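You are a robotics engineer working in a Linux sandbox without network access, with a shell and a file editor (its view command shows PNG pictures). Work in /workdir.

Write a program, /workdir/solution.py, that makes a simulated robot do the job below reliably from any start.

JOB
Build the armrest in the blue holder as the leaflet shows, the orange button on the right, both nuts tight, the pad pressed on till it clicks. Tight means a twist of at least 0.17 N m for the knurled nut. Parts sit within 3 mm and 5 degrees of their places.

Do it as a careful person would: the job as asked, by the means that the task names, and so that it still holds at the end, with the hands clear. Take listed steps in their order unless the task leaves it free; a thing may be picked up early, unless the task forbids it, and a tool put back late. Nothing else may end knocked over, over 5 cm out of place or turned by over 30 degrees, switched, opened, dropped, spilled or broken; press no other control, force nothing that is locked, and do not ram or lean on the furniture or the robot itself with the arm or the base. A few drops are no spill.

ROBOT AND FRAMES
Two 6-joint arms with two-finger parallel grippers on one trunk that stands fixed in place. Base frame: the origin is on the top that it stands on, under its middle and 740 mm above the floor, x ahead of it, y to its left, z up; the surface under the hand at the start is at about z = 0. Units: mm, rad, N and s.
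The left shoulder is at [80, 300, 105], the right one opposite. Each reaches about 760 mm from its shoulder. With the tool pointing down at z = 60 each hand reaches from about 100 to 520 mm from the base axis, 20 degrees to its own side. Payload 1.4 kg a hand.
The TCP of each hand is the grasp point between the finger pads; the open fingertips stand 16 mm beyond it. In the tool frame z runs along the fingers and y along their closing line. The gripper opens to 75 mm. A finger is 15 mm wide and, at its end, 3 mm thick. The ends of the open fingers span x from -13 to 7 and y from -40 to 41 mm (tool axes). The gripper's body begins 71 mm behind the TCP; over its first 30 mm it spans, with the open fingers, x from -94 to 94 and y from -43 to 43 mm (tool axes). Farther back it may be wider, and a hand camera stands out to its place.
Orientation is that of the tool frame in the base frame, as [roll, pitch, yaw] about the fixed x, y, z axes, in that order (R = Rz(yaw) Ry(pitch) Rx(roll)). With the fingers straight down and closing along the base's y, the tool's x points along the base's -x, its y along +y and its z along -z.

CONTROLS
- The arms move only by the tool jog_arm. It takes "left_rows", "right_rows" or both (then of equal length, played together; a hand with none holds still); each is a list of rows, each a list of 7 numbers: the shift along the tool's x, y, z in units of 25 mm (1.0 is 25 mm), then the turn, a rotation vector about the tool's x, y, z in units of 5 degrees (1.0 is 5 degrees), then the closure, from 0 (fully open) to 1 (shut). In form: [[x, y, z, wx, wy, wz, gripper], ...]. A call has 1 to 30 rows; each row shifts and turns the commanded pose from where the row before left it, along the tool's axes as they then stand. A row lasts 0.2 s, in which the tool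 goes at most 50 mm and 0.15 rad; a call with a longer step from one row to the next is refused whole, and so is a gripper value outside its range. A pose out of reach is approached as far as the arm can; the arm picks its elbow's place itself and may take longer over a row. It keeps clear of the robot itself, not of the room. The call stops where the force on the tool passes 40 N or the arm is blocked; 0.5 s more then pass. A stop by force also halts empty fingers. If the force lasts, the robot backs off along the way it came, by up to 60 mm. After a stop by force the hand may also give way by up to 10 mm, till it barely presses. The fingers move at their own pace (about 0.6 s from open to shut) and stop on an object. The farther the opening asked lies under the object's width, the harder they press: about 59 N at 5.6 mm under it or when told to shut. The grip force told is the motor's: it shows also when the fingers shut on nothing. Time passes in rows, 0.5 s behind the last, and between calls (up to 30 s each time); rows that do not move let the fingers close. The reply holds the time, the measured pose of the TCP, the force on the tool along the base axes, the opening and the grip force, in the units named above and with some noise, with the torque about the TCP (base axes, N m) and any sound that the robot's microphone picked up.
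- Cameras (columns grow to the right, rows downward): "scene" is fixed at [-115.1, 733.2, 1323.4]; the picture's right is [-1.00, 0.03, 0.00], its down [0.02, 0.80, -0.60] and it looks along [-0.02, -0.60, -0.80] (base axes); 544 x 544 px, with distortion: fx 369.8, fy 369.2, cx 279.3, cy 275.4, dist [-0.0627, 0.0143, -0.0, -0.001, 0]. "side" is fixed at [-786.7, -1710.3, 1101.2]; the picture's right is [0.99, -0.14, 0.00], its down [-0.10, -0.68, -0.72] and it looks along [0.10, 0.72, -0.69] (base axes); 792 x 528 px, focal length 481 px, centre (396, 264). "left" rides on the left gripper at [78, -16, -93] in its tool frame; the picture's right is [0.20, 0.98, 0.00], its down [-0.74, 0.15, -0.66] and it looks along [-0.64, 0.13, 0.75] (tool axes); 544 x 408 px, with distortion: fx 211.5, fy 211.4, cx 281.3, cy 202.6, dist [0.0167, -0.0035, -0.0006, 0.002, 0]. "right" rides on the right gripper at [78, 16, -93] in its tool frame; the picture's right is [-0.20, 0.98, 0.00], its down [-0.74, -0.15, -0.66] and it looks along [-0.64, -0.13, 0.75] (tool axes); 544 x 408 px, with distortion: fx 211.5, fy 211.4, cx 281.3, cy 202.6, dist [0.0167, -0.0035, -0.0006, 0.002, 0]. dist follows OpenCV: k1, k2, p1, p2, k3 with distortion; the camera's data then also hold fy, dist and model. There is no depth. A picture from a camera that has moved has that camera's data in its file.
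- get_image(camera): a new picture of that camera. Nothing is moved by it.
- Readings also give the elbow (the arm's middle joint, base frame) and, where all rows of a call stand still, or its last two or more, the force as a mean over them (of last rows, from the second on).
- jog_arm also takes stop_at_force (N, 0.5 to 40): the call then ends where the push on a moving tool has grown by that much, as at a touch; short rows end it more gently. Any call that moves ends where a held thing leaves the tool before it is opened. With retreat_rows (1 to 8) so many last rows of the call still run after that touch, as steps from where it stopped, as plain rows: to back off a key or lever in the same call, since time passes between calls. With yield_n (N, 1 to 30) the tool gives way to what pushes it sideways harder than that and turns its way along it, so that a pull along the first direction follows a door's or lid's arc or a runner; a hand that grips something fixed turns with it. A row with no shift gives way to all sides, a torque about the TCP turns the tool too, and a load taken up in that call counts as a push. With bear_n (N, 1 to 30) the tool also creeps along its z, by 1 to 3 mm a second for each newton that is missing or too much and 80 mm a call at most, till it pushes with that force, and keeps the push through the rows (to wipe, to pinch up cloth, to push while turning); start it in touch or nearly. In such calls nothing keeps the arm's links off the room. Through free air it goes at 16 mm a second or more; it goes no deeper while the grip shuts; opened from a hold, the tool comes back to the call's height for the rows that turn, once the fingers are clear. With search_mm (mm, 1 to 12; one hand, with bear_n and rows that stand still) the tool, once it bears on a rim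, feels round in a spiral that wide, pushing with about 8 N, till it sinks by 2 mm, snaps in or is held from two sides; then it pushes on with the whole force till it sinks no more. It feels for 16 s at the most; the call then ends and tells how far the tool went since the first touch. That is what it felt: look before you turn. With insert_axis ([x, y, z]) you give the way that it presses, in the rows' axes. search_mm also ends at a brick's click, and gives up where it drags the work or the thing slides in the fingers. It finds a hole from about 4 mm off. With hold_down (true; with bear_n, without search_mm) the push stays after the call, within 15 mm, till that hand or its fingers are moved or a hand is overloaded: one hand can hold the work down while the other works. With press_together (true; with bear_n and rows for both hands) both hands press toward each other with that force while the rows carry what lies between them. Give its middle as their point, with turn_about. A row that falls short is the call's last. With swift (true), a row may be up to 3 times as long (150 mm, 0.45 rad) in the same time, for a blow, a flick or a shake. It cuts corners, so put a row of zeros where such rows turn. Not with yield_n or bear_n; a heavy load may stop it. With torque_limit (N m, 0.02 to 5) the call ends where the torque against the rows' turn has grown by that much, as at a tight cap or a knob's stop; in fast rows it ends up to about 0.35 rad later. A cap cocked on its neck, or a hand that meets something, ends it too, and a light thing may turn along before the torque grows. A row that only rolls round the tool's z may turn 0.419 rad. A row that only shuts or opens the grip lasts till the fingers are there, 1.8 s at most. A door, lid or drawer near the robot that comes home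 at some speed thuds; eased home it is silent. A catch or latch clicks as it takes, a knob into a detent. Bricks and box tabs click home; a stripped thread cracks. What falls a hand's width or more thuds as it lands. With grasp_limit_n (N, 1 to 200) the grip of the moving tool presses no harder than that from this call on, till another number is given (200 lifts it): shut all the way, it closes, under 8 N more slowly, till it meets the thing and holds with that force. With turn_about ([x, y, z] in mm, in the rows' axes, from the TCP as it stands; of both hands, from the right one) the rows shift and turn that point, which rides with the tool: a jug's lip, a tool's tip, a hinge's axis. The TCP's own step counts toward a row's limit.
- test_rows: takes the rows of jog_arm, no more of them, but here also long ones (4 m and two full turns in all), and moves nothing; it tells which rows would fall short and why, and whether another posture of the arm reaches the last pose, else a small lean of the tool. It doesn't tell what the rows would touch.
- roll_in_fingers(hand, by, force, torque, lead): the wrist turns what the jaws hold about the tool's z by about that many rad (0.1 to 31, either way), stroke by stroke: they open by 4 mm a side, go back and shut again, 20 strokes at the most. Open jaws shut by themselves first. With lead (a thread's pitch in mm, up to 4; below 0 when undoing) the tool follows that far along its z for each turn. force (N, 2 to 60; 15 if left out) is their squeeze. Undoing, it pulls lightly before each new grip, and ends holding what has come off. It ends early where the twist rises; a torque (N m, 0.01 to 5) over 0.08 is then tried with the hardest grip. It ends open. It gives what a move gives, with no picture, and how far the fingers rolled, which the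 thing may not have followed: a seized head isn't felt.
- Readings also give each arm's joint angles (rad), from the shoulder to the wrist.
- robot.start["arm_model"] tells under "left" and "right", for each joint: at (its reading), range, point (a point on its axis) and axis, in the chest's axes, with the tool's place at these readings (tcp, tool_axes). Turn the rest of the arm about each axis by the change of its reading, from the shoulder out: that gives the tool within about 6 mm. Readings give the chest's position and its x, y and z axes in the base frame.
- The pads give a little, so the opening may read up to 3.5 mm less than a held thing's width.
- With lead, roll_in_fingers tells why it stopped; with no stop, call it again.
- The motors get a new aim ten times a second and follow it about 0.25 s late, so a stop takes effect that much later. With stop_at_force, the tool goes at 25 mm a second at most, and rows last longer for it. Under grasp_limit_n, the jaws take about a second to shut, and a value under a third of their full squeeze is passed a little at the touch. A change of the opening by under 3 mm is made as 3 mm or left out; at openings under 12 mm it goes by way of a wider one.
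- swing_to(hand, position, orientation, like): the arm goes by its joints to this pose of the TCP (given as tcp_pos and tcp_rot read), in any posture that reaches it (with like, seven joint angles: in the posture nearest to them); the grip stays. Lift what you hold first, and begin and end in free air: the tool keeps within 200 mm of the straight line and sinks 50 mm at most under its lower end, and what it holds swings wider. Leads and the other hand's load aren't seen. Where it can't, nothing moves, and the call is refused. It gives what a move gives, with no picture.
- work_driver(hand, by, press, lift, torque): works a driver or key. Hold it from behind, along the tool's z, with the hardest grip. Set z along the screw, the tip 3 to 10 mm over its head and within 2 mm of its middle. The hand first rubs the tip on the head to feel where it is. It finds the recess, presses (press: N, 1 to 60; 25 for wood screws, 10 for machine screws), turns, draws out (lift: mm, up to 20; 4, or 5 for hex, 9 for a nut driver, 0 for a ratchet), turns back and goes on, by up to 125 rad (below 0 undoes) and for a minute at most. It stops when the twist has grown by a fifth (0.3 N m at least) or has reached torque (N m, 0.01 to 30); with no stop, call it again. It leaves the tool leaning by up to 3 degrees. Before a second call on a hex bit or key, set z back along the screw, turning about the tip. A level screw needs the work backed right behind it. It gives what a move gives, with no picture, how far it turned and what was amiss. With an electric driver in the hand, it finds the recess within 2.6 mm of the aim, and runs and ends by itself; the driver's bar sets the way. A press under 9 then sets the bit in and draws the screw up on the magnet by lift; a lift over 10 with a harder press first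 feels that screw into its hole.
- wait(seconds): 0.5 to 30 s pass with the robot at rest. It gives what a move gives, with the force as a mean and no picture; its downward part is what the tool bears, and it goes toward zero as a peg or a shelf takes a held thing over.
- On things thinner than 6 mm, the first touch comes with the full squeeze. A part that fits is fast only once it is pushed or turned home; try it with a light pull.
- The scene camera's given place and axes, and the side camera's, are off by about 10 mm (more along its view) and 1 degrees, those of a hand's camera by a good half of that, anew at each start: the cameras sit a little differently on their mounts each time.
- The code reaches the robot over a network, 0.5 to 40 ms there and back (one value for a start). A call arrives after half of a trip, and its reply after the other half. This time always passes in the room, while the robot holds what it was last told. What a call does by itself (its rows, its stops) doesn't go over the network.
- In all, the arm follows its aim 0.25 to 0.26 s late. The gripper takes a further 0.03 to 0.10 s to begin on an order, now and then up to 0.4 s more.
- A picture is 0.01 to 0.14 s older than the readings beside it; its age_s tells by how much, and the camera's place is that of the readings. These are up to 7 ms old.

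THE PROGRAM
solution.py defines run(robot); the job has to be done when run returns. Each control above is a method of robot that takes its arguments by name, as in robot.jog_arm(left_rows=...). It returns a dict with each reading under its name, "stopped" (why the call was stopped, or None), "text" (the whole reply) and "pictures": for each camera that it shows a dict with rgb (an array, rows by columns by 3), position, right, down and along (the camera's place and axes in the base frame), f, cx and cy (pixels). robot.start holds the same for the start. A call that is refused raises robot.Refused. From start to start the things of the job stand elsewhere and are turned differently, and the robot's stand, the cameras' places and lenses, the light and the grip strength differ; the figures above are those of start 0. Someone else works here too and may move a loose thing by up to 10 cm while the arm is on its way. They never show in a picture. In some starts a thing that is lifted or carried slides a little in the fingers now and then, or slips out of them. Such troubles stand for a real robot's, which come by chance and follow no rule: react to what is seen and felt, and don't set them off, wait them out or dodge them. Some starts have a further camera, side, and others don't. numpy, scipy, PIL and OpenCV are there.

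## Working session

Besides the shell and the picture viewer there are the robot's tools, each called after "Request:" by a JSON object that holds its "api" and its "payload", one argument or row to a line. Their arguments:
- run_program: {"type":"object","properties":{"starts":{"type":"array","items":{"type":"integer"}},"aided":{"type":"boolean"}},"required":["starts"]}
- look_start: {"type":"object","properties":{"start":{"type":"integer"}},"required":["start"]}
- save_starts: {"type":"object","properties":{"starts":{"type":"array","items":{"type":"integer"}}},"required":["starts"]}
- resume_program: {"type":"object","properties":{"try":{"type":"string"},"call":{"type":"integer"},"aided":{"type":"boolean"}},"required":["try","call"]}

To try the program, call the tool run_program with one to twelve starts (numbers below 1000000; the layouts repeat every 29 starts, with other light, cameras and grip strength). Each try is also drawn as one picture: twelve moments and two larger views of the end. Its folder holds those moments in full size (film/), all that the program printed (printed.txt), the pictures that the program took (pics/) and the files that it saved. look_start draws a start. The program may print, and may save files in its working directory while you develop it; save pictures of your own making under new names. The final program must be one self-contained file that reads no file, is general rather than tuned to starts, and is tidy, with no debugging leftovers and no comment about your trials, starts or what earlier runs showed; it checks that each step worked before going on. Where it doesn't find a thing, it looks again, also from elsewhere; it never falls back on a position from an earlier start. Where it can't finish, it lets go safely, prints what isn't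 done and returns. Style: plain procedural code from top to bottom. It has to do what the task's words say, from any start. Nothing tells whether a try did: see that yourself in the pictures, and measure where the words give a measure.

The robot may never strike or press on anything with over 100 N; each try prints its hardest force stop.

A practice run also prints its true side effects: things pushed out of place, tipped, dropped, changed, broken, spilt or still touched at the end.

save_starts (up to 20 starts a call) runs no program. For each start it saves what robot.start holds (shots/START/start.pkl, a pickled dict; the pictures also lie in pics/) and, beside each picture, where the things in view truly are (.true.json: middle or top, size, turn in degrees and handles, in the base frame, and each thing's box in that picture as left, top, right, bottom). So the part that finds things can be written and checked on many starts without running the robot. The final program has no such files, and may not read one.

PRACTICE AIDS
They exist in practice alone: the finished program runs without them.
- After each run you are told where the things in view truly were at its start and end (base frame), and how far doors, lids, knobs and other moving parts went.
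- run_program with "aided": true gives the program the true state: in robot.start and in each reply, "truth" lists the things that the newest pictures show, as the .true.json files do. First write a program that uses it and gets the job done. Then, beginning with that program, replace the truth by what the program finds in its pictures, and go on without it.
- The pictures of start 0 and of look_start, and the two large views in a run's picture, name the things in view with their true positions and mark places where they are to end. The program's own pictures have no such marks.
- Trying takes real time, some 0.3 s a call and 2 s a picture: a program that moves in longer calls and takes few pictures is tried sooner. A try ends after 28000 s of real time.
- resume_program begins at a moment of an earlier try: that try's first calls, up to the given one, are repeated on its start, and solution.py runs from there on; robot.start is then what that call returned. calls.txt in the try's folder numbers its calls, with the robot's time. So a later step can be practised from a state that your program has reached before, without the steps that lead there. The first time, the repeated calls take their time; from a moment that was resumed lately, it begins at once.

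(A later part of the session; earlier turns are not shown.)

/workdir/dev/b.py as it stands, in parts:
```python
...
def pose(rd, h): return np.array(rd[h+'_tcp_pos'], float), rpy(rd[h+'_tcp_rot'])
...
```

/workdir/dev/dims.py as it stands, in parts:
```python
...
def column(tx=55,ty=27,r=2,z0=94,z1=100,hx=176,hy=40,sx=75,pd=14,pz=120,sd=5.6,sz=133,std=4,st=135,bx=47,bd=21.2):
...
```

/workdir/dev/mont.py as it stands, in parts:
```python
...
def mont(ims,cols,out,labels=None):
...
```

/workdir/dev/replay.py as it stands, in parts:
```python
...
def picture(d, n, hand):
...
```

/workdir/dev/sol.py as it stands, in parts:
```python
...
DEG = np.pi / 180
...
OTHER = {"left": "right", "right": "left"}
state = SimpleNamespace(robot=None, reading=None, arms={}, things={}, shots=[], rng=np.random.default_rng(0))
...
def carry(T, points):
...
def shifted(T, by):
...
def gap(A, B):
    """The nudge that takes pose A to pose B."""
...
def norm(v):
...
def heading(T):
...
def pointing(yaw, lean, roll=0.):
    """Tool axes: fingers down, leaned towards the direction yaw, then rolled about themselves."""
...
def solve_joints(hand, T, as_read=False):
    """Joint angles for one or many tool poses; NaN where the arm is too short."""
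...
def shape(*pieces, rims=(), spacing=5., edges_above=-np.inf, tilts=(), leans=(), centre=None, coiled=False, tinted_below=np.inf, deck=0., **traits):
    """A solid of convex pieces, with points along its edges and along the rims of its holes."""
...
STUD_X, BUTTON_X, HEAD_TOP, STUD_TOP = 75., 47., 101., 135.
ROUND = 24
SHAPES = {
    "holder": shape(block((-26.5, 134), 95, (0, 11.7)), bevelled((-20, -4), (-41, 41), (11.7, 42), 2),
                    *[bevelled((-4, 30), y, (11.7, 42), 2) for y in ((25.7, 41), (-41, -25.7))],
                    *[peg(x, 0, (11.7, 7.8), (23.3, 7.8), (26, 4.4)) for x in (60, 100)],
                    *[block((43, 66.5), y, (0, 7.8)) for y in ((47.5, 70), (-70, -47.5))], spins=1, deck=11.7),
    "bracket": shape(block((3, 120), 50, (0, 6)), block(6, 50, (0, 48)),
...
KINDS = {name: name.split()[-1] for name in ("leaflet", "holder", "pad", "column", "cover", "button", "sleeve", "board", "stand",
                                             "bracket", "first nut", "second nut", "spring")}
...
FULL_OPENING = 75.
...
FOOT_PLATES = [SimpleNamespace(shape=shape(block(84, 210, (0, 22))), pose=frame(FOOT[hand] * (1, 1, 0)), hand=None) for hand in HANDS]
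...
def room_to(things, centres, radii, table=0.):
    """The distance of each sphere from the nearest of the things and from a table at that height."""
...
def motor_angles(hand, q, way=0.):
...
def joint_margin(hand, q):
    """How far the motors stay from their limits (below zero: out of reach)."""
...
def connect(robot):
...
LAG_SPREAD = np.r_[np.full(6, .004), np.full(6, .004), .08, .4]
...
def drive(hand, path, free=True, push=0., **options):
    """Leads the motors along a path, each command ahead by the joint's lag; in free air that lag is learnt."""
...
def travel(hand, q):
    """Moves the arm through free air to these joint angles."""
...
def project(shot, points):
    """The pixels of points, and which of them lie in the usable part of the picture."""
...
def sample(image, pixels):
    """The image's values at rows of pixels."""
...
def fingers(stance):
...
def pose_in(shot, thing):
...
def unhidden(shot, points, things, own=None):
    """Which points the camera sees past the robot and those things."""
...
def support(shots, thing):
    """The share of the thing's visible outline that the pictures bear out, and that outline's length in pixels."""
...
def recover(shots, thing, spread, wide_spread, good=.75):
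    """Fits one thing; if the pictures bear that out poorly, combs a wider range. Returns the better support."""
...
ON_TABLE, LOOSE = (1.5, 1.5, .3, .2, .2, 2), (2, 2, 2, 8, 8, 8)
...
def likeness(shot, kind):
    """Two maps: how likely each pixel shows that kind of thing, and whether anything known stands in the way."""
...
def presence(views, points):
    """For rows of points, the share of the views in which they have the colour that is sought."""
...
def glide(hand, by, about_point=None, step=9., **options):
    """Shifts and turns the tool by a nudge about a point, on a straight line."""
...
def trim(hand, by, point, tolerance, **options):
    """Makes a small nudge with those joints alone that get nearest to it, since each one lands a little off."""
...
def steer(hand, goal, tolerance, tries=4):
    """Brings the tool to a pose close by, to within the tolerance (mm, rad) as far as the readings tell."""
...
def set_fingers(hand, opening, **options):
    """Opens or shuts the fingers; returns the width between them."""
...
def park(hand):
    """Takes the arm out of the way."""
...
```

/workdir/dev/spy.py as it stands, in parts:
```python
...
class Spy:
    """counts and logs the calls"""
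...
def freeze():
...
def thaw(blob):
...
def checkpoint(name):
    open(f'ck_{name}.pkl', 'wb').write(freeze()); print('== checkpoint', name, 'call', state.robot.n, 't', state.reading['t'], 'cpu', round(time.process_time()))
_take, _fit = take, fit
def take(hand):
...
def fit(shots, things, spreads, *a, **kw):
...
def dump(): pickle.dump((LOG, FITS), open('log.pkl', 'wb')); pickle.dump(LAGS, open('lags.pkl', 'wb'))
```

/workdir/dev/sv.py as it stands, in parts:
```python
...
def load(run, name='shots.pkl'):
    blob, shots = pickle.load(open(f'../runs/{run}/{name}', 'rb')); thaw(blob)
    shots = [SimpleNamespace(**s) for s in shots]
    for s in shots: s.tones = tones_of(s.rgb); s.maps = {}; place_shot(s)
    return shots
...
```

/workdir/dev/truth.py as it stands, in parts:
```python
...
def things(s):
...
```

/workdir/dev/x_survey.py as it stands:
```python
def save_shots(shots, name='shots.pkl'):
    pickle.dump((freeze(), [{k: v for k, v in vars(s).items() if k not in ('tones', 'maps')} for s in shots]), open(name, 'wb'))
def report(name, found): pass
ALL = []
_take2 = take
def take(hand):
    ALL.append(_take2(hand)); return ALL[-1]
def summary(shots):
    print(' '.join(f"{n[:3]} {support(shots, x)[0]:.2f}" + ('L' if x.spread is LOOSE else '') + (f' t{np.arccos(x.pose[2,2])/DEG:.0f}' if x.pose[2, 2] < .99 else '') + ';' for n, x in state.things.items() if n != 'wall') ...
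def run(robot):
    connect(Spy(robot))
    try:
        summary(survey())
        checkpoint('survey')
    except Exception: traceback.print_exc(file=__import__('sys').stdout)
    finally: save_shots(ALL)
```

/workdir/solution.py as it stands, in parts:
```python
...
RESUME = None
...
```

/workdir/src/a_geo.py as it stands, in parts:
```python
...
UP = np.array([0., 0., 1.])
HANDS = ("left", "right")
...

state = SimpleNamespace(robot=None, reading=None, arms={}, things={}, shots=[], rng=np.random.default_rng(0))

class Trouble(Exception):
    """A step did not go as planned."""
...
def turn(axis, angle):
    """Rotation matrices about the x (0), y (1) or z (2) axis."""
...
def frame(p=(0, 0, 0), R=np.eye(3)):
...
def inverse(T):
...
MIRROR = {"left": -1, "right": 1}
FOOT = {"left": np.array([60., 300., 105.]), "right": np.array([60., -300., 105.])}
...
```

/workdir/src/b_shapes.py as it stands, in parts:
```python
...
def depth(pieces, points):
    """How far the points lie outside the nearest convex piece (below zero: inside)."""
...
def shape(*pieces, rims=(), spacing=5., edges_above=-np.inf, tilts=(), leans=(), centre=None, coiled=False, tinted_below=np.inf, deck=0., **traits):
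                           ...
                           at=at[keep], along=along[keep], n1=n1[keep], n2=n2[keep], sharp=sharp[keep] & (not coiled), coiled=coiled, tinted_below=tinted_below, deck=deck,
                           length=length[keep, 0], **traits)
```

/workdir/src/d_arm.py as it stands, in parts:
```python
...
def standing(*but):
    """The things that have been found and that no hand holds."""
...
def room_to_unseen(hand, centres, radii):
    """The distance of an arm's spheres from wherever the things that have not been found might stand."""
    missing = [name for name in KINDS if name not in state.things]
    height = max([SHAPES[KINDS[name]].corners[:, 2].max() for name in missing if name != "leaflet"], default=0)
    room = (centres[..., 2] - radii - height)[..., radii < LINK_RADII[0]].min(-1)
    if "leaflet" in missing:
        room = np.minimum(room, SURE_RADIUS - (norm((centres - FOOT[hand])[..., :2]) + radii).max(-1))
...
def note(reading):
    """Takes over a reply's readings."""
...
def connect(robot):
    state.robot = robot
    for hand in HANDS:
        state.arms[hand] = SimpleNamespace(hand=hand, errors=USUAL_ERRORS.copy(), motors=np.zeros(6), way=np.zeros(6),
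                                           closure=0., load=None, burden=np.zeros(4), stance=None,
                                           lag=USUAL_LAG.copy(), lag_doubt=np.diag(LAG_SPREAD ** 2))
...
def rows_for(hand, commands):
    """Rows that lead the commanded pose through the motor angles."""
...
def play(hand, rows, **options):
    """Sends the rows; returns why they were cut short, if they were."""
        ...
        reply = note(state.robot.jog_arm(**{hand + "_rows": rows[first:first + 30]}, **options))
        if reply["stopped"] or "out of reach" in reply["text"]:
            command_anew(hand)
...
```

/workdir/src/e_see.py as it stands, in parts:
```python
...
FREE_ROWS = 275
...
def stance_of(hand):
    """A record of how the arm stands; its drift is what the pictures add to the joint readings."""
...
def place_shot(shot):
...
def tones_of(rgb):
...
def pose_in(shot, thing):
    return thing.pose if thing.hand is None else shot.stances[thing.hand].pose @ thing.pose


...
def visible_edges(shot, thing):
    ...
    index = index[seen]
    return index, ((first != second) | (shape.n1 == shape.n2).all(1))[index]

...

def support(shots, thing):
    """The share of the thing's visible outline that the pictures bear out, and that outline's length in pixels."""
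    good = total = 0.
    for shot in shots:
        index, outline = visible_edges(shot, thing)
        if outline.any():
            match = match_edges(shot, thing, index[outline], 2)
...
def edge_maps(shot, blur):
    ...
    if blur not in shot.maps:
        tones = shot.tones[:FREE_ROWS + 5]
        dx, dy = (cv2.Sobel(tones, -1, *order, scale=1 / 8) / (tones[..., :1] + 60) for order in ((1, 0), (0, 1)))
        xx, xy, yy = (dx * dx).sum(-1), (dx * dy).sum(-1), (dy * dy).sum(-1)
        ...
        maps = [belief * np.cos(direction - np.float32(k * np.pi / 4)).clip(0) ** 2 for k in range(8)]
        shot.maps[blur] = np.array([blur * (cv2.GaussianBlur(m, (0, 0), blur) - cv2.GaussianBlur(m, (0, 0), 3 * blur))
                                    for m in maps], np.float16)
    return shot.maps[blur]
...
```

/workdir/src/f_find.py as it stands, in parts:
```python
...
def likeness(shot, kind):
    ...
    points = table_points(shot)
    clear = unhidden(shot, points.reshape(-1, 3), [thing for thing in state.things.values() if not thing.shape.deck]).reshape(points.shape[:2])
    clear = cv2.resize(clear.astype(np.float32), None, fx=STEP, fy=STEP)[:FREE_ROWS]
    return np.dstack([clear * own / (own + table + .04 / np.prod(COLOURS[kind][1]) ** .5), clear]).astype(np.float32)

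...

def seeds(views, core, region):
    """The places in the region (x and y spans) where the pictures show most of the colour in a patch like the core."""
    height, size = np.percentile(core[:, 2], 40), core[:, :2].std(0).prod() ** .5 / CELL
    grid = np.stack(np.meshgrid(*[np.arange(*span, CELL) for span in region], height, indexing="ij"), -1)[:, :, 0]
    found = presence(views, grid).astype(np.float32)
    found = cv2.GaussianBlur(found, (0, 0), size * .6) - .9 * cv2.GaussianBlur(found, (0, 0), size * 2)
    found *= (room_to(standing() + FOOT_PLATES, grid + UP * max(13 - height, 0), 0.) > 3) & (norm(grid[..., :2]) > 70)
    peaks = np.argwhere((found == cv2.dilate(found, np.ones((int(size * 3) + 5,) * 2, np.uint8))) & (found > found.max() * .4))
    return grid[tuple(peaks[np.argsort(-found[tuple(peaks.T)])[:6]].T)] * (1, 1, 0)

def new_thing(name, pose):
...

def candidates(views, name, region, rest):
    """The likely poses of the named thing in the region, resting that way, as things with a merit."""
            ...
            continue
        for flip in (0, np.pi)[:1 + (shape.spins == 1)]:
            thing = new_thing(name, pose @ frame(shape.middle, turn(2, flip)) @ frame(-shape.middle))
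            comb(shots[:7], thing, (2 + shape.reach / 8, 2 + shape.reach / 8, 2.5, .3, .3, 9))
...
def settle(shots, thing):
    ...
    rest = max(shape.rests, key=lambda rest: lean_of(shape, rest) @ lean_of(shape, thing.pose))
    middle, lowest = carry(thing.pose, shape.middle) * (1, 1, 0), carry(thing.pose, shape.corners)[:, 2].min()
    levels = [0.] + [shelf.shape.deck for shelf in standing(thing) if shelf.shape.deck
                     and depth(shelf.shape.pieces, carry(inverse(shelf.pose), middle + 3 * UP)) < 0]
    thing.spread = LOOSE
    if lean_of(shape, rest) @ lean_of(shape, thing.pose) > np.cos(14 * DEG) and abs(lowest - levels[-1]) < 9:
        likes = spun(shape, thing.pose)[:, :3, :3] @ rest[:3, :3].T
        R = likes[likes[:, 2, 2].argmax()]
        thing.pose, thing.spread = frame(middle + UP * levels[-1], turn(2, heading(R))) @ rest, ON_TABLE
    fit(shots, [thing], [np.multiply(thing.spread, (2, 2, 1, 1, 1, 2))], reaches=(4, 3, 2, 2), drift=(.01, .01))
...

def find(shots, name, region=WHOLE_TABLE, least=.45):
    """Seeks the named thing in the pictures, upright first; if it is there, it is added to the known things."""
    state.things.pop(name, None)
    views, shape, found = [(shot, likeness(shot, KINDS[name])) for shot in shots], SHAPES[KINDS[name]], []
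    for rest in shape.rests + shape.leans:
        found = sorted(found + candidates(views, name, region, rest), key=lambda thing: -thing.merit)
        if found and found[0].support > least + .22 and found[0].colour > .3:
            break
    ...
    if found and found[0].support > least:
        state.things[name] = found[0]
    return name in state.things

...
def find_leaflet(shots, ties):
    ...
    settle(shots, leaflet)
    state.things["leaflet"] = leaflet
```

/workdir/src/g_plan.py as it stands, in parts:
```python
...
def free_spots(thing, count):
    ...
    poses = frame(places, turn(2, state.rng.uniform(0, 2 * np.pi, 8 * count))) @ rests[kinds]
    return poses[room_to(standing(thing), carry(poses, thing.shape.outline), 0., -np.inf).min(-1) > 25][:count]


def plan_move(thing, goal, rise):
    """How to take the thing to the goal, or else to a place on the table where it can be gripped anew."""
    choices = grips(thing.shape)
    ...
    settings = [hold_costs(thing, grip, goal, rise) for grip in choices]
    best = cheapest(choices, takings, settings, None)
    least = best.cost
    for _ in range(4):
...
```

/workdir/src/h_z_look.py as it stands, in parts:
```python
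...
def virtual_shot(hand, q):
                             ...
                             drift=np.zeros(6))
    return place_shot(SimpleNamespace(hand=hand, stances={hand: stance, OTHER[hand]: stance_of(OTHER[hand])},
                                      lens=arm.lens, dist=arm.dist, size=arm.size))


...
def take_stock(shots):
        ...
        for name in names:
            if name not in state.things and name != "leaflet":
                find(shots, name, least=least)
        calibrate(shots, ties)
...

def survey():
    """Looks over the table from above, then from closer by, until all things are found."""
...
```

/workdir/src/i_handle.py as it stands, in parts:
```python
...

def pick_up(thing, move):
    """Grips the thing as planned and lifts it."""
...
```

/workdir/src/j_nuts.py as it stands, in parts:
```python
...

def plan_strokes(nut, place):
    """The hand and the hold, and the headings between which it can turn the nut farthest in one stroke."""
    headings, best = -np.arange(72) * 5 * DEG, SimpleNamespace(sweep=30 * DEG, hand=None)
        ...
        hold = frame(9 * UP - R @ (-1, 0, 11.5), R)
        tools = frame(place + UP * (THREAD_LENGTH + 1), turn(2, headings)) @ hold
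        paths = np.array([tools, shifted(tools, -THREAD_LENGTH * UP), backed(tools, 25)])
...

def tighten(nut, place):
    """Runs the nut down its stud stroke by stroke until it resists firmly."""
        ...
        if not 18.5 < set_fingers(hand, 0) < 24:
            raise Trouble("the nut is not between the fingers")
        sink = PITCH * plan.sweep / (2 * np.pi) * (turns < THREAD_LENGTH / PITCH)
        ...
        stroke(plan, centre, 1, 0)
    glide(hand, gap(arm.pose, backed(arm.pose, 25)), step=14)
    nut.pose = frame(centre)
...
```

```bash
cd /workdir/dev; cat > t4.py <<'E'
from sv import *
shots=load('029_start67')[:26]
for n,t in state.things.items(): print(n,carry(t.pose,t.shape.middle), round(heading(t.pose)/DEG), np.array(support(shots,t)))
views=[(s,likeness(s,'spring')) for s in shots]
grid=np.stack(np.meshgrid(np.arange(560,-30,-1.5),np.arange(500,-500,-1.5),5,indexing='ij'),-1)[:,:,0]
f=presence(views,grid)
acc=np.zeros(grid.shape); w=np.zeros(grid.shape[:2])
for s in shots:
    px,ok=project(s,grid); ok&=unhidden(s,grid.reshape(-1,3),[]).reshape(ok.shape); k=ok/norm(grid-s.pose[:3,3])**4; acc+=sample(s.rgb,px)*k[...,None]; w+=k
mont([(f*255).astype(np.uint8),(acc/np.maximum(w,1e-20)[...,None]).astype(np.uint8)[...,::-1]],2,'../view/a.png')
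E
python t4.py
```

```text
leaflet [ 601.29 -144.95  130.53] 3 [   0.56 5636.11]
holder [328.99  93.53  20.43] -1 [   0.61 8601.75]
pad [ 426.58 -148.2    14.66] 88 [   0.8  4026.71]
wall [ 735.67 -147.08  451.53] -1 [  0.19 180.  ]
column [470.42 284.7   66.49] 170 [   0.58 4836.7 ]
cover [ 331.93 -168.47   12.52] 99 [   0.7  3999.64]
board [120.38 -85.52   3.99] 104 [   0.58 3220.54]
stand [369.56 393.36  14.64] 89 [   0.53 2057.36]
bracket [152.33 132.2   82.57] 103 [   0.65 5193.02]
button [325.22  -3.62  17.84] 27 [   0.6  1230.57]
sleeve [451.42 190.4   19.09] 54 [   0.62 1895.66]
first nut [ 258.96 -263.34    5.43] -65 [  0.71 967.49]
second nut [235.42 -50.07   5.22] 136 [  0.66 821.16]
```

View /workdir/view/a.png

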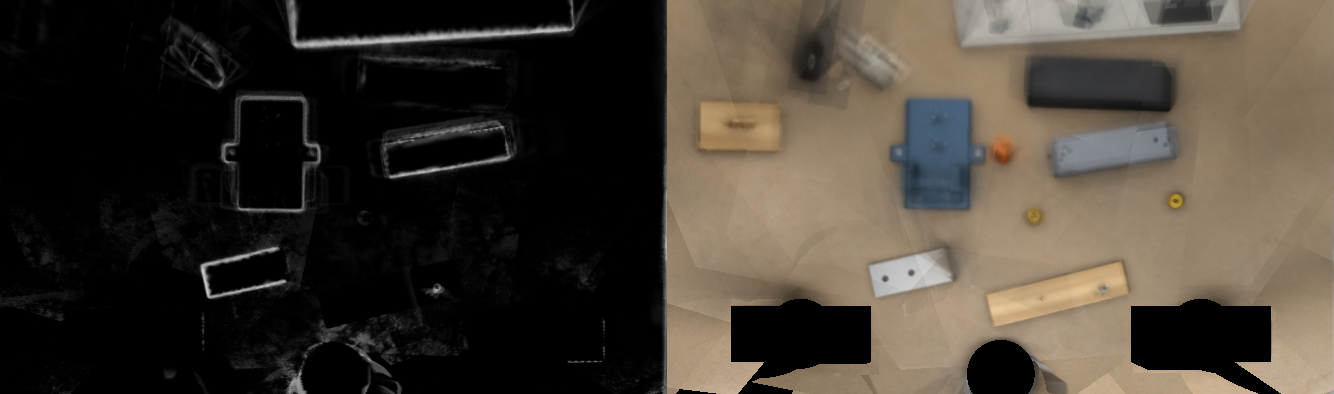

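```bash
cd /workdir; python - <<'E'
import re
def sub(f,a,b,n=1):
    s=open(f).read(); assert s.count(a)>=1,(f,a); open(f,'w').write(s.replace(a,b) if n==0 else s.replace(a,b,n))
sub('src/a_geo.py','''state = SimpleNamespace(robot=None, reading=None, arms={}, things={}, shots=[], rng=np.random.default_rng(0))''',
'''state = SimpleNamespace(robot=None, reading=None, arms={}, things={}, missing={}, fitted=[], clicks=0,
                        rng=np.random.default_rng(0))''')
# arm
sub('src/d_arm.py','''    missing = [name for name in KINDS if name not in state.things]
    height = max([SHAPES[KINDS[name]].corners[:, 2].max() for name in missing if name != "leaflet"], default=0)''',
'''    height = max([SHAPES[KINDS[name]].corners[:, 2].max() for name in state.missing if name != "leaflet"], default=0)''')
sub('src/d_arm.py','if "leaflet" in missing:','if "leaflet" in state.missing:')
sub('src/d_arm.py','''    state.robot = robot
    for hand''','''    state.robot, state.things, state.missing, state.fitted = robot, {}, dict.fromkeys(KINDS), []
    for hand''')
sub('src/d_arm.py','closure=0., load=None,','closure=0., load=None, grip=0.,')
sub('src/d_arm.py','''        if reply["stopped"] or "out of reach"''','''        state.clicks += "snap" in reply["text"].partition("heard:")[2]
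        if reply["stopped"] or "out of reach"''')
# see
sub('src/e_see.py','''    return place_shot(SimpleNamespace(
        hand=hand, rgb=picture["rgb"], stances={h: stance_of(h) for h in HANDS}, lens=arm.lens, dist=arm.dist, size=arm.size, maps={},
        tones=tones_of(picture["rgb"])))''','''    rgb = picture["rgb"][:FREE_ROWS + 10].copy()
    return place_shot(SimpleNamespace(hand=hand, rgb=rgb, tones=tones_of(rgb), maps={}, lens=arm.lens, dist=arm.dist,
                                      size=arm.size, stances={h: stance_of(h) for h in HANDS}))''')
sub('src/e_see.py','''        tones = shot.tones[:FREE_ROWS + 5]
        dx, dy = (cv2.Sobel(tones, -1, *order, scale=1 / 8) / (tones[..., :1] + 60) for order in ((1, 0), (0, 1)))''',
'''        dx, dy = (cv2.Sobel(shot.tones, -1, *order, scale=1 / 8) / (shot.tones[..., :1] + 60) for order in ((1, 0), (0, 1)))''')
sub('src/e_see.py','''        shot.maps[blur] = np.array([blur * (cv2.GaussianBlur(m, (0, 0), blur) - cv2.GaussianBlur(m, (0, 0), 3 * blur))
                                    for m in maps], np.float16)''','''        maps = [cv2.GaussianBlur(m, (0, 0), blur) - cv2.GaussianBlur(m, (0, 0), 3 * blur) for m in maps]
        shot.maps[blur] = (np.array(maps) * 100 * blur).round().clip(-127, 127).astype(np.int8)''')
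sub('src/e_see.py','''def support(shots, thing):
    """The share of the thing's visible outline that the pictures bear out, and that outline's length in pixels."""
    good = total = 0.
    for shot in shots:
        index, outline = visible_edges(shot, thing)
''','''def support(shots, thing, holes_only=False):
    """The share of the thing's visible outline that the pictures bear out, and that outline's length in pixels."""
    good = total = 0.
    for shot in shots:
        index, outline = visible_edges(shot, thing)
        outline &= thing.shape.on_rim[index] | (not holes_only)
''')
sub('src/e_see.py','((first != second) | (shape.n1 == shape.n2).all(1))[index]','((first != second) | shape.on_rim)[index]')
sub('src/b_shapes.py','length=length[keep, 0], **traits)','length=length[keep, 0], on_rim=on_rim[keep], **traits)')
# find
sub('src/f_find.py','''    clear = unhidden(shot, points.reshape(-1, 3), [thing for thing in state.things.values() if not thing.shape.deck]).reshape(points.shape[:2])
    clear = cv2.resize(clear.astype(np.float32), None, fx=STEP, fy=STEP)[:FREE_ROWS]''',
'''    clear = unhidden(shot, points.reshape(-1, 3), [thing for thing in state.things.values() if not thing.shape.deck])
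    clear = cv2.resize(clear.reshape(points.shape[:2]).astype(np.float32), None, fx=STEP, fy=STEP)[:FREE_ROWS]
    clear = cv2.erode(clear, np.ones((7, 7), np.uint8))''')
sub('src/f_find.py','''def seeds(views''','''def floor_under(points, *but):
    """The points straight below these on the table, or on the shelf that stands there."""
    floor = points * (1, 1, 0)
    for shelf in standing(*but):
        if shelf.shape.deck:
            inside = depth(shelf.shape.pieces, carry(inverse(shelf.pose), points * (1, 1, 0) + 3 * UP)) < 0
            floor[..., 2] += shelf.shape.deck * inside
    return floor


def seeds(views''')
sub('src/f_find.py','''    grid = np.stack(np.meshgrid(*[np.arange(*span, CELL) for span in region], height, indexing="ij"), -1)[:, :, 0]
    found = presence(views, grid).astype(np.float32)''','''    grid = floor_under(np.stack(np.meshgrid(*[np.arange(*span, CELL) for span in region], 0, indexing="ij"), -1)[:, :, 0])
    found = presence(views, grid + UP * height).astype(np.float32)''')
sub('src/f_find.py','grid + UP * max(13 - height, 0), 0.) > 3)','grid + UP * max(height, 5), 0.) > 3)')
sub('src/f_find.py','[:6]].T)] * (1, 1, 0)','[:6]].T)]')
sub('src/f_find.py','''    middle, lowest = carry(thing.pose, shape.middle) * (1, 1, 0), carry(thing.pose, shape.corners)[:, 2].min()
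    levels = [0.] + [shelf.shape.deck for shelf in standing(thing) if shelf.shape.deck
                     and depth(shelf.shape.pieces, carry(inverse(shelf.pose), middle + 3 * UP)) < 0]
''','''    floor, lowest = floor_under(carry(thing.pose, shape.middle), thing), carry(thing.pose, shape.corners)[:, 2].min()
''')
sub('src/f_find.py','abs(lowest - levels[-1]) < 9','abs(lowest - floor[2]) < 9')
sub('src/f_find.py','frame(middle + UP * levels[-1], turn','frame(floor, turn')
sub('src/f_find.py','''            thing = new_thing(name, pose @ frame(shape.middle, turn(2, flip)) @ frame(-shape.middle))''','''            thing = new_thing(name, half_turned(shape, pose) if flip else pose)''')
sub('src/f_find.py','for flip in (0, np.pi)[:1 + (shape.spins == 1)]:','for flip in range(1 + (shape.spins == 1)):')
sub('src/f_find.py','''def candidates(''','''def half_turned(shape, pose):
    return pose @ frame(shape.middle, turn(2, np.pi)) @ frame(-shape.middle)


def candidates(''')
sub('src/f_find.py','''def find(shots, name, region=WHOLE_TABLE, least=.45):
    """Seeks the named thing in the pictures, upright first; if it is there, it is added to the known things."""
    state.things.pop(name, None)
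''','''def remember(thing):
    state.things[thing.name] = thing
    state.missing.pop(thing.name, None)


def forget(thing, places):
    """Counts the thing as missing; it is likely to be near those places."""
    del state.things[thing.name]
    state.missing[thing.name] = np.array(places)


def find(shots, name, region=WHOLE_TABLE, least=.45, sure=.67):
    """Seeks a missing thing in the pictures, upright first and in other ways unless it is then sure."""
''')
sub('src/f_find.py','found[0].support > least + .22 and','found[0].support > sure and')
sub('src/f_find.py','''        state.things[name] = found[0]
''','''        remember(found[0])
''')
sub('src/f_find.py','state.things["leaflet"] = leaflet','remember(leaflet)')
sub('src/h_z_look.py','''            if name not in state.things and name != "leaflet":
                find(shots, name, least=least)''','''            if name in state.missing and name != "leaflet":
                find(shots, name, least=least, sure=least + .22)''')
s=open('src/h_z_look.py').read()
s=s[:s.index('def survey():')]+'''def around(points, margin):
    """The region of the table that reaches that far beyond the points."""
    return np.clip(np.c_[points.min(0) - margin, points.max(0) + margin][:2], *np.array(WHOLE_TABLE).T[..., None])


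def look_round(region, distances, count):
    """Pictures of a region of the table, up to count from each hand that is near it."""
    spots, shots = spots_in(region, 50), []
    for hand in HANDS:
        own = spots[spots[:, 1] * MIRROR[hand] < 200]
        if len(own) > len(spots) / 3:
            shots += look_over(hand, own, distances, count)
    return shots


def survey():
    """Looks over the table until the holder and the large things are found, and calibrates the arms."""
    shots = []
    for hand in HANDS:
        play(hand, rows_for(hand, [state.arms[hand].motors - (0, .4, 0, 0, 0, 0)]))
    for distances, count in (((250, 520), 13), ((200, 400), 8), ((200, 400), 6)):
        shots += look_round(WHOLE_TABLE, distances, count)
        take_stock(shots)
        if all(SHAPES[KINDS[name]].reach < 40 for name in state.missing):
            break
    if "holder" in state.missing or "leaflet" in state.missing:
        raise Trouble("the holder and the leaflet are not both to be seen")
    holder = state.things["holder"]
    for hand in HANDS:
        shots += look_over(hand, carry(holder.pose, holder.shape.outline), (120, 240), 4, holder)
    calibrate(shots, common_features(shots), (6, 4, 3, 2, 2))
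    note(state.reading)
    for name in list(state.missing):
        if not find(shots, name) and name in ("board", "stand"):
            del state.missing[name]


def seek(name):
    """Looks for a missing part, first round where it was last, then all over the table."""
    last = state.missing[name]
    rounds = [(WHOLE_TABLE, (200, 400), 10), (WHOLE_TABLE, (150, 330), 14)]
    for region, distances, count in rounds if last is None else [(around(last, 150), (170, 320), 5)] + rounds:
        if find(look_round(region, distances, count), name, region):
            return
    raise Trouble(f"the {name} is nowhere to be seen")


def inspect(name):
    """Makes sure from close by where a loose part is and how it rests."""
    for _ in range(3):
        for lost in list(state.missing):
            seek(lost)
        thing = state.things[name]
        shape, outline = thing.shape, carry(thing.pose, thing.shape.outline)
        hand = min(HANDS, key=lambda hand: abs(norm(outline.mean(0) - FOOT[hand]) - 250))
        shots = look_over(hand, outline, (100 + shape.reach / 2, 170 + shape.reach), 3, thing)
        if shape.spins != ROUND:
            settle(shots, thing)
        if shape.spins == ROUND or support(shots, thing)[0] < .6:
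            forget(thing, outline)
            find(shots, name, around(outline, 20), least=.5, sure=1)
        if name in state.things:
            thing = state.things[name]
            print("  inspect", name, hand, len(shots), carry(thing.pose, shape.middle), round(np.arccos(thing.pose[2, 2]) / DEG), thing.spread is LOOSE, np.array(support(shots, thing)))
            if name == "column":
                other_way = new_thing(name, half_turned(shape, thing.pose))
                state.things[name] = other_way
                holes = support(shots, other_way, holes_only=True)
                state.things[name] = thing
                print("  holes", np.array(support(shots, thing, holes_only=True)), np.array(holes))
                if holes[0] > support(shots, thing, holes_only=True)[0] + .15:
                    thing.pose = other_way.pose
            return thing
    raise Trouble(f"the {name} cannot be made out")
'''
open('src/h_z_look.py','w').write(s)
E
python - <<'E'
import os; os.chdir('/workdir')
s=open('src/h_z_look.py').read()
a=s.index('            if name == "column":'); b=s.index('            return thing\n    raise Trouble(f"the {name} cannot be made')
s=s[:a]+'''            if name == "column":
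                find_hole(shots, thing)
'''+s[b:]
s=s.replace('def inspect(name):','''def find_hole(shots, column):
    """Turns the column's model end for end if the hole for the button shows better on the other side."""
    poses, shown = (column.pose, half_turned(column.shape, column.pose)), []
    for column.pose in poses:
        shown.append(support(shots, column, holes_only=True)[0])
    print("  holes", np.array(shown))
    column.pose = poses[int(shown[1] > shown[0] + .15)]


def inspect(name):''')
open('src/h_z_look.py','w').write(s)
E
sed -n '/^def spots_in/,/^def calibrate/p' src/h_z_look.py
```

```text
def spots_in(region, step):
    return np.array([(x, y, 10.) for x in np.arange(region[0][0] + step, region[0][1] - step, step)
                     for y in np.arange(region[1][0] + step, region[1][1] - step / 2, step)])


def calibrate(shots, ties, reaches=(10, 8, 6, 4, 3, 2, 2)):
```

```bash
cd /workdir; python - <<'E'
def sub(f,a,b,n=1):
    s=open(f).read(); assert s.count(a)>=1,(f,a); open(f,'w').write(s.replace(a,b) if n==0 else s.replace(a,b,n))
sub('src/h_z_look.py','''    for column.pose in poses:
        shown''','''    for pose in poses:
        column.pose = pose
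        shown''')
s=open('src/i_handle.py').read()
s=s[:s.index('def pick_up(')]+'''def back_off(hand, opening, by=BACK_OFF):
    """Opens the fingers and draws them back."""
    arm = state.arms[hand]
    set_fingers(hand, opening)
    while by > 5 and joint_margin(hand, solve_joints(hand, backed(arm.pose, by))) < .03:
        by -= 8
    glide(hand, gap(arm.pose, backed(arm.pose, by)), step=14)


def unload(hand):
    """Counts the hand as empty; returns what it held."""
    arm = state.arms[hand]
    thing, arm.load, arm.burden = arm.load, None, np.zeros(4)
    thing.pose, thing.hand = arm.pose @ thing.pose, None
    return thing


def check_grip(hand):
    """Gives the held thing up for lost if the fingers have shut."""
    arm = state.arms[hand]
    if arm.opening < arm.grip * .4:
        thing = unload(hand)
        forget(thing, [thing.origin, thing.pose[:3, 3]])
        raise Trouble(f"the {thing.name} has slipped out of the fingers")


def pick_up(thing, move):
    """Grips the thing as planned and lifts it."""
    hand, arm = move.hand, state.arms[move.hand]
    park(OTHER[hand])
    hold, expected = spun(thing.shape, np.eye(4))[move.spin] @ move.hold, thing.pose
    arm.closure = 1 - opening_for(move.width) / FULL_OPENING
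    travel(hand, solve_joints(hand, backed(thing.pose @ hold)))
    for stand_off in (12, 0):
        shot = take(hand)
        fit([shot], [thing], [thing.spread])
        shown, length = support([shot], thing)
        print("  pick", thing.name, np.array((shown, length)), gap(expected, thing.pose) / (1, 1, 1, DEG, DEG, DEG), state.robot.n)
        if shown < .4 and length > 30:
            thing.pose = expected
            raise Trouble(f"the {thing.name} is not where it was")
        steer(hand, backed(thing.pose @ hold, stand_off), GRIP_TOLERANCE * (1 + stand_off / 6))
    arm.grip = set_fingers(hand, 0)
    print("  width", arm.grip, gap(arm.pose, thing.pose @ hold))
    if not max(move.width - 4.5, 2) < arm.grip < move.width + 2:
        back_off(hand, max(opening_for(move.width), min(arm.grip + 8, FULL_OPENING)))
        raise Trouble(f"the {thing.name} is not between the fingers")
    thing.origin, held = thing.pose[:3, 3], inverse(arm.pose) @ thing.pose
    thing.pose = shifted(inverse(hold), (held @ hold)[:3, 3] * (1, 0, 1))
    thing.hand, arm.load = hand, thing
    arm.burden = thing.shape.mass * np.r_[carry(thing.pose, thing.shape.centre), 1]
    arm.lag[-1], arm.lag_doubt[-1], arm.lag_doubt[:, -1], arm.lag_doubt[-1, -1] = 1, 0, 0, LAG_SPREAD[-1] ** 2
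    glide(hand, np.r_[0, 0, 36, 0, 0, 0.])
    look_at_load(hand)


def look_at_load(hand):
    """Measures how the held thing sits in the fingers."""
    check_grip(hand)
    thing, shots = state.arms[hand].load, [take(hand)]
    before = thing.pose
    if thing.shape.coiled:
        fit(shots, [thing], [IN_HAND])
    else:
        recover(shots, thing, IN_HAND, SLIP)
    print("  in hand", np.array(support(shots, thing)), gap(before, thing.pose) / (1, 1, 1, DEG, DEG, DEG), state.robot.n)


def let_go(hand):
    """Opens the fingers round the held thing and draws them back."""
    arm = state.arms[hand]
    check_grip(hand)
    arm.burden = np.zeros(4)
    drive(hand, arm.motors[None])
    unload(hand)
    back_off(hand, opening_for(arm.grip + 1))


def costs_at(hand, goals, rise):
    """How awkward it is to lower the held thing by rise onto each of the goals and to let go of it there."""
    arm = state.arms[hand]
    tools = goals @ inverse(arm.load.pose)
    return awkwardness(hand, np.array([tools, backed(tools), shifted(tools, UP * rise)]), arm.opening + 8, standing())


def aim_for(hand, goal, rise):
    """Of the like poses of the held thing at the goal, the one that suits the arm best."""
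    thing = state.arms[hand].load
    goals = spun(thing.shape, goal)
    costs, tools = costs_at(hand, goals, rise), goals @ inverse(thing.pose)
    margins = joint_margin(hand, solve_joints(hand, np.array([tools, shifted(tools, UP * rise)]))).min(0)
    if margins.max() < .02:
        raise Trouble(f"the {thing.name} is held in a way that does not suit its place")
    return goals[costs.argmin() if np.isfinite(costs.min()) else margins.argmax()]


def set_on_table(hand, spot):
    """Lowers the held thing until the table bears it and lets go."""
    arm = state.arms[hand]
    thing, spot = arm.load, aim_for(hand, spot, 25)
    park(OTHER[hand])
    travel(hand, solve_joints(hand, shifted(spot, UP * 25) @ inverse(thing.pose)))
    look_at_load(hand)
    steer(hand, shifted(spot, UP * 5) @ inverse(thing.pose), GRIP_TOLERANCE * 1.5)
    glide(hand, gap(arm.pose, shifted(spot, UP * -3) @ inverse(thing.pose)), step=4, free=False)
    print("  on table", gap(arm.pose @ thing.pose, spot))
    let_go(hand)
    thing.pose, thing.spread = shifted(spot, (thing.pose - spot)[:3, 3] * (1, 1, 0)), ON_TABLE


def put_down(hand):
    """Lifts the held thing clear of whatever it is on and sets it on a free part of the table."""
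    arm = state.arms[hand]
    look_at_load(hand)
    thing = arm.load
    rises = np.arange(0., 140, 5)
    tools = shifted(arm.pose, UP * rises[:, None])
    room = room_to(standing(), carry(tools @ thing.pose, thing.shape.outline), 0.).min(-1)
    room[joint_margin(hand, solve_joints(hand, tools)) < .03] = -np.inf
    glide(hand, np.r_[UP * rises[room.clip(None, 8).argmax()], 0, 0, 0], free=False)
    spots = free_spots(thing, 150)
    costs = costs_at(hand, spun(thing.shape, spots), 25).min(-1) - 2 * spots[:, 2, 2]
    if not np.isfinite(costs.min()):
        raise Trouble(f"there is no place to put the {thing.name} down")
    set_on_table(hand, spots[costs.argmin()])


# ---------------------------------------------------------------- guiding a part onto its seat

def bring_over(hand, base, seat, step):
    """Takes the held thing to just above the base and posts the other hand to watch."""
    thing = state.arms[hand].load
    tools = shifted(base.pose @ seat, UP * np.c_[[step.entry + more for more in (32, 22, 12, 7)]]) @ inverse(thing.pose)
    tools = tools[joint_margin(hand, solve_joints(hand, tools)) > .02]
    travel(hand, solve_joints(hand, tools[0]))
    check_grip(hand)
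    steer(hand, tools[:3][-1], GRIP_TOLERANCE * 3)
    low = shifted(base.pose @ seat, UP * step.stop) @ inverse(thing.pose)
    take_post(OTHER[hand], thing, base, (base.pose @ seat)[:3, 3] + UP * step.entry, [state.arms[hand].pose, low, backed(low)])


def measure(hand, base, seat, reaches=(5, 3, 2, 2)):
    """Looks with both cameras; returns the nudge that would seat the held thing, and where that thing is."""
    check_grip(hand)
    thing, shots = state.arms[hand].load, [take(h) for h in HANDS]
    if not thing.shape.coiled and support([shots[HANDS.index(hand)]], thing)[0] < .6:
        recover(shots, thing, IN_HAND, SLIP)
    fit(shots, [thing, base], [np.multiply(IN_HAND, .5), ON_SEAT], drift=LOOSE_ARM, reaches=reaches)
    now = pose_in(shots[0], thing)
    error = gap(now, base.pose @ seat)
    print("  guide", thing.name, (error / (1, 1, 1, DEG, DEG, DEG)).round(1), [[float(round(support([s], t)[0], 2)) for s in shots] for t in (thing, base)], state.robot.n)
    return error, now[:3, 3]


def enter(hand, base, seat, step):
    """Lines the held thing up above the point where it meets the base, and lowers it a little beyond that point."""
    shape = state.arms[hand].load.shape
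    tolerance = np.array([step.play, step.play, 2.5, .02, .02, .1 if shape.spins == ROUND else step.play / shape.reach])
    for attempt in range(12):
        error, point = measure(hand, base, seat, (5, 3, 2, 2) if attempt else (8, 5, 3, 3, 2, 2))
        ready = attempt and -error[2] < step.entry + 7 and (abs(error / tolerance)[[0, 1, 3, 4, 5]] < 1 + attempt / 8).all()
        error[2] += max(step.entry - 7, step.stop - 1) if ready else step.entry + 3.5
        if trim(hand, error, point, tolerance, free=not ready and error[2] < 2.5):
            break
        if ready:
            return
    raise Trouble(f"the {step.name} cannot be lined up")


def lower(hand, base, seat, step):
    """Lowers the held thing along its guide as long as it follows; returns whether it got down, and its height."""
    lowest, eased = np.inf, False
    for _ in range(10):
        error, point = measure(hand, base, seat)
        height, aside = -error[2], norm(error[:2])
        stalled, inside = height > lowest - .5, height < step.entry - 2.5
        if aside > (2 + step.play + (step.entry - height) / 30 if inside else 1.5 * step.play) or stalled and not inside:
            break
        if height < step.stop + 1.2 or stalled and height < step.stop + 4:
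            return True, height
        askew = inside and norm(error[3:5]) > .025 and not eased
        down = 0 if askew else min(height - step.stop + 3, 8 + (step.entry - height) * .6 if inside else 4)
        lowest, eased = min(lowest, height), askew
        if glide(hand, np.r_[error[:2], -down, error[3:]], point, step=5, free=False):
            raise Trouble(f"the {step.name} was stopped on its way down")
    return False, height


def guide_on(hand, step):
    """Guides the held thing onto its base, as far down as the step says, and lets go."""
    base = state.things[step.base]
    seat = inverse(base.pose) @ aim_for(hand, shifted(base.pose @ step.seat, UP * step.stop), step.entry + 7 - step.stop)
    seat = shifted(seat, -UP * step.stop)
    bring_over(hand, base, seat, step)
    for _ in range(4):
        enter(hand, base, seat, step)
        down, height = lower(hand, base, seat, step)
        if down:
            return let_go(hand)
        glide(hand, np.r_[UP * (step.entry + 4 - height), 0, 0, 0], free=False)
    raise Trouble(f"the {step.name} does not go onto the {step.base}")
'''
open('src/i_handle.py','w').write(s)

sub('src/g_plan.py','''def plan_move(thing, goal, rise):
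    """How to take the thing to the goal, or else to a place on the table where it can be gripped anew."""''',
'''def plan_move(thing, goal, rise, aside=False):
    """How to take the thing to the goal, or else (or if it is to go aside) to a place where it can be gripped anew."""''')
sub('src/g_plan.py','''    best = cheapest(choices, takings, settings, None)
''','''    best = SimpleNamespace(cost=np.inf) if aside else cheapest(choices, takings, settings, None)
''')
sub('src/g_plan.py','''    return poses[room_to(standing(thing), carry(poses, thing.shape.outline), 0., -np.inf).min(-1) > 25][:count]''',
'''    outlines = carry(poses, thing.shape.outline)
    room = np.minimum(room_to(standing(thing) + FOOT_PLATES, outlines, 0., -np.inf), room_to([state.things["holder"]], outlines, 14., -np.inf))
    return poses[room.min(-1) > 25][:count]''')

sub('src/j_nuts.py','''def plan_strokes(nut, place):''','''def plan_strokes(nut):''')
sub('src/j_nuts.py','''frame(place + UP * (THREAD_LENGTH + 1), turn(2, headings))''','''frame(nut.pose[:3, 3], turn(2, headings))''')
sub('src/j_nuts.py','def tighten(nut, place):','def tighten(nut):')
sub('src/j_nuts.py','plan_strokes(nut, place)\n','plan_strokes(nut)\n')
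sub('src/j_nuts.py','''            raise Trouble("the nut is not between the fingers")''','''            back_off(hand, NUT_OPENING, 25)
            raise Trouble("the nut is not between the fingers")''')
sub('src/j_nuts.py','''    glide(hand, gap(arm.pose, backed(arm.pose, 25)), step=14)''','''    back_off(hand, NUT_OPENING, 25)''')
open('src/k_job.py','w').write('''

# ---------------------------------------------------------------- pressing a part home

FINGERTIP, PRESS_OPENING = np.array([5., 0., 15.6]), 8.


def press(thing, point, forces):
    """Presses down on a point of the thing with the fingertips, ever harder until it clicks; returns whether it did."""
    leans, yaws = (angles.ravel() * DEG for angles in np.meshgrid((25, 32, 40, 50, 60), np.arange(0, 360, 10)))
    R = pointing(yaws, leans)
    tools = frame(carry(thing.pose, point) - R @ FINGERTIP, R)
    path = shifted(tools, UP * np.array([4, 16])[:, None, None])
    costs = np.array([awkwardness(hand, path, PRESS_OPENING, standing(thing)) + leans for hand in HANDS])
    if not np.isfinite(costs.min()):
        raise Trouble(f"no hand can press on the {thing.name}")
    side, best = np.unravel_index(costs.argmin(), costs.shape)
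    hand, tool, clicks = HANDS[side], tools[best], state.clicks
    park(OTHER[hand])
    set_fingers(hand, PRESS_OPENING)
    travel(hand, solve_joints(hand, shifted(tool, UP * 15)))
    steer(hand, shifted(tool, UP * 3), GRIP_TOLERANCE)
    low, pushing = motor_angles(hand, solve_joints(hand, shifted(tool, UP * -2))), 0
    for force in (0, *forces):
        stopped = drive(hand, np.array([low] * 3), free=False, push=np.linspace(pushing, force, 4)[1:])
        pushing = 0 if stopped else force
        print("  press", force, state.reading[hand + "_ft_force"], gap(tool, state.arms[hand].pose)[:3], state.clicks - clicks)
        if stopped or state.clicks > clicks:
            break
    if pushing:
        drive(hand, np.array([low] * 4), free=False, push=np.linspace(pushing, 0, 5)[1:])
    glide(hand, gap(state.arms[hand].pose, shifted(tool, UP * 15)))
    return state.clicks > clicks


# ---------------------------------------------------------------- the job

def step(name, base, place, turned, entry, play, stop):
    """A part's seat on its base. The two meet entry mm above the seat, with that much play; the hand lets go at stop."""
    return SimpleNamespace(name=name, base=base, seat=frame(place, turn(2, turned * DEG)), entry=entry, play=play, stop=stop)


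STEPS = {step.name: step for step in (
    step("bracket", "holder", (0, 0, 11.7), 0, entry=31, play=1.3, stop=0),
    step("sleeve", "bracket", (0, 0, 48), -90, entry=117, play=1., stop=28),
    step("column", "bracket", (0, 0, 88), -90, entry=77, play=1., stop=41),
    step("button", "column", (BUTTON_X, 0, 79), 0, entry=22, play=1.5, stop=3),
    step("spring", "button", (0, 0, 30), 0, entry=7.2, play=1., stop=1),
    step("cover", "column", (0, 0, 99), 0, entry=36, play=.9, stop=0),
    step("first nut", "column", (STUD_X, 0, 130), 0, entry=5, play=.7, stop=0),
    step("second nut", "column", (-STUD_X, 0, 130), 0, entry=5, play=.7, stop=0),
    step("pad", "cover", (0, 0, 22.7), 0, entry=14.3, play=1., stop=1))}


def seat_of(name):
    """Where the part is to go."""
    step = STEPS[name]
    return (seat_of(step.base) if step.base in STEPS and step.base not in state.fitted else state.things[step.base].pose) @ step.seat


def take_up(name, aside=False):
    """Picks a loose part up; returns the hand if the grip suits the seat, or else sets the part down elsewhere."""
    thing, step = inspect(name), STEPS[name]
    move = plan_move(thing, shifted(seat_of(name), UP * step.stop), step.entry + 12 - step.stop, aside)
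    print("move", name, move.hand, round(move.cost, 1), move.width, None if move.goal is None else move.goal[:3, 3], move.hold[2, :3])
    pick_up(thing, move)
    if move.goal is None:
        return move.hand
    return set_on_table(move.hand, move.goal)


def in_the_way(name):
    """The name of a loose part that stands where this one has to pass, if there is one."""
    path = shifted(seat_of(name), UP * np.linspace(0, STEPS[name].entry + 12, 4)[:, None])
    swept = carry(path, SHAPES[KINDS[name]].outline)
    loose = [thing for thing in standing() if thing.name in STEPS and thing.name not in state.fitted + [name]]
    return next((thing.name for thing in loose if room_to([thing], swept, 0., -np.inf).min() < 12), None)


def is_seated(step, released):
    """Looks whether a part that was let go of in that pose has come to rest on its seat."""
    base, seats = state.things[step.base], spun(SHAPES[KINDS[step.name]], seat_of(step.name))
    seat = seats[(seats[:, :3, 0] @ released[:3, 0]).argmax()]
    thing = new_thing(step.name, seat)
    remember(thing)
    shots = [take(hand) for hand in HANDS]
    for looked_round in (False, True):
        thing.pose = seat
        fit(shots, [thing, base], [(2, 2, 4, 1, 1, 1), ON_SEAT], drift=LOOSE_ARM)
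        off, (shown, length) = gap(base.pose @ step.seat, thing.pose)[:3], support(shots, thing)
        print("  seated", step.name, off, np.array((shown, length)))
        if shown > .55 and length > 3 * thing.shape.reach and norm(off) < 3:
            return True
        if not looked_round:
            thing.pose = seat
            hand = min(HANDS, key=lambda hand: norm(seat[:3, 3] - FOOT[hand]))
            shots = look_over(hand, carry(seat, thing.shape.outline), (120, 240), 3, thing)
    forget(thing, [seat[:3, 3]])
    return False


def fit_part(step):
    """Puts a part on its seat; after a mishap it is put down or sought, and taken anew."""
    for _ in range(8):
        hand = None
        try:
            obstacle = in_the_way(step.name)
            hand = take_up(obstacle or step.name, aside=bool(obstacle))
            if hand:
                thing = state.arms[hand].load
                checkpoint(step.name + "_held")
                guide_on(hand, step)
        except Trouble as trouble:
            print(f"Trying again: {trouble}.")
            empty_hands()
        if hand and norm((thing.pose - seat_of(step.name))[:2, 3]) < 25 and is_seated(step, thing.pose):
            return state.fitted.append(step.name)
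    raise Trouble(f"the {step.name} could not be fitted")


def empty_hands():
    """Puts down whatever a hand holds."""
    for hand in HANDS:
        for _ in range(3):
            try:
                if state.arms[hand].load:
                    put_down(hand)
            except Trouble as trouble:
                print(f"Trying again: {trouble}.")


def press_pad():
    for x in (0, 60, -60, 0):
        if press(state.things["pad"], (x, 0, 31), (12, 19, 25, 30, 35, 40)):
            return
    raise Trouble("the pad does not click")


def run(robot):
    connect(robot)
    to_do = list(STEPS)
    try:
        survey()
        for step in STEPS.values():
            fit_part(step)
            if KINDS[step.name] == "nut":
                tighten(state.things[step.name])
            if step.name == "pad":
                press_pad()
            to_do.remove(step.name)
    except Trouble as trouble:
        print(f"Stopped because {trouble}. Not done: {', '.join(to_do)}.")
        empty_hands()
    for hand in HANDS:
        park(hand)
''')
open('dev/x_job.py','w').write('''def save_shots(shots, name='shots.pkl'):
    pickle.dump((freeze(), [{k: v for k, v in vars(s).items() if k not in ('tones', 'maps')} for s in shots]), open(name, 'wb'))
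def report(name, found, _r=report):
    if 'holder' in state.things and state.robot.n > 60: _r(name, found)
_find = find
def find(shots, name, region=WHOLE_TABLE, **kw):
    if state.robot.n > 60: save_shots(shots, f'find_{state.robot.n}_{name[:3]}.pkl')
    return _find(shots, name, region, **kw)
_stock = take_stock
def take_stock(shots):
    save_shots(shots); _stock(shots)
    print(' '.join(f"{n[:3]} {support(shots, x)[0]:.2f}" + ('L' if x.spread is LOOSE else '') + (f' t{np.arccos(x.pose[2,2])/DEG:.0f}' if x.pose[2, 2] < .99 else '') + ';' for n, x in state.things.items() if n != 'wall'), 'MISSING', list(state.missing))
def run(robot):
    import resource
    try:
        if RESUME:
            state.robot = Spy(robot); state.robot.n = thaw(RESUME); note(robot.start)
        else:
            connect(Spy(robot)); state.done = []; survey(); checkpoint('survey')
        for step in STEPS.values():
            if step.name in state.done: continue
            if globals().get('UNTIL') == step.name: return
            held = [h for h in HANDS if state.arms[h].load]
            if held:
                thing = state.arms[held[0]].load; guide_on(held[0], step)
                if is_seated(step, thing.pose): state.fitted.append(step.name)
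            if step.name not in state.fitted:
                fit_part(step)
                if KINDS[step.name] in ('nut', 'pad'): checkpoint(step.name + '_loose')
            if KINDS[step.name] == "nut": tighten(state.things[step.name])
            if step.name == "pad": press_pad()
            state.done.append(step.name); checkpoint(step.name)
        for hand in HANDS: park(hand)
        print('ALL DONE')
    except Exception: traceback.print_exc(file=__import__('sys').stdout)
    finally: dump(); print('calls', state.robot.n, 'cpu', round(time.process_time()), 'MB', resource.getrusage(resource.RUSAGE_SELF).ru_maxrss // 1024)
''')
sub('dev/spy.py',"open(f'ck_{name}.pkl', 'wb')","open(f'ck_{name.replace(\" \", \"_\")}.pkl', 'wb')")
sub('dev/sv.py',"; thaw(blob)\n","; thaw(blob)\n    state.missing = {n: state.missing.get(n) for n in KINDS if n not in state.things}\n")
E
python dev/build.py; cd dev; cat > t4.py <<'E'
from sv import *
shots=load('029_start67')[:26]
find(shots,'spring')
E
python t4.py; Q=1 /usr/bin/time -f '%M KB' python t.py 028_start13 028_start24
```

```text
  spring     8  | [ 126 -153   14] y91 t0 c0.59 s0.50 m0.29 | [ 127 -152   13] y-147 t90 c0.61 s0.45 m0.23bash: /usr/bin/time: No such file or directory
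```

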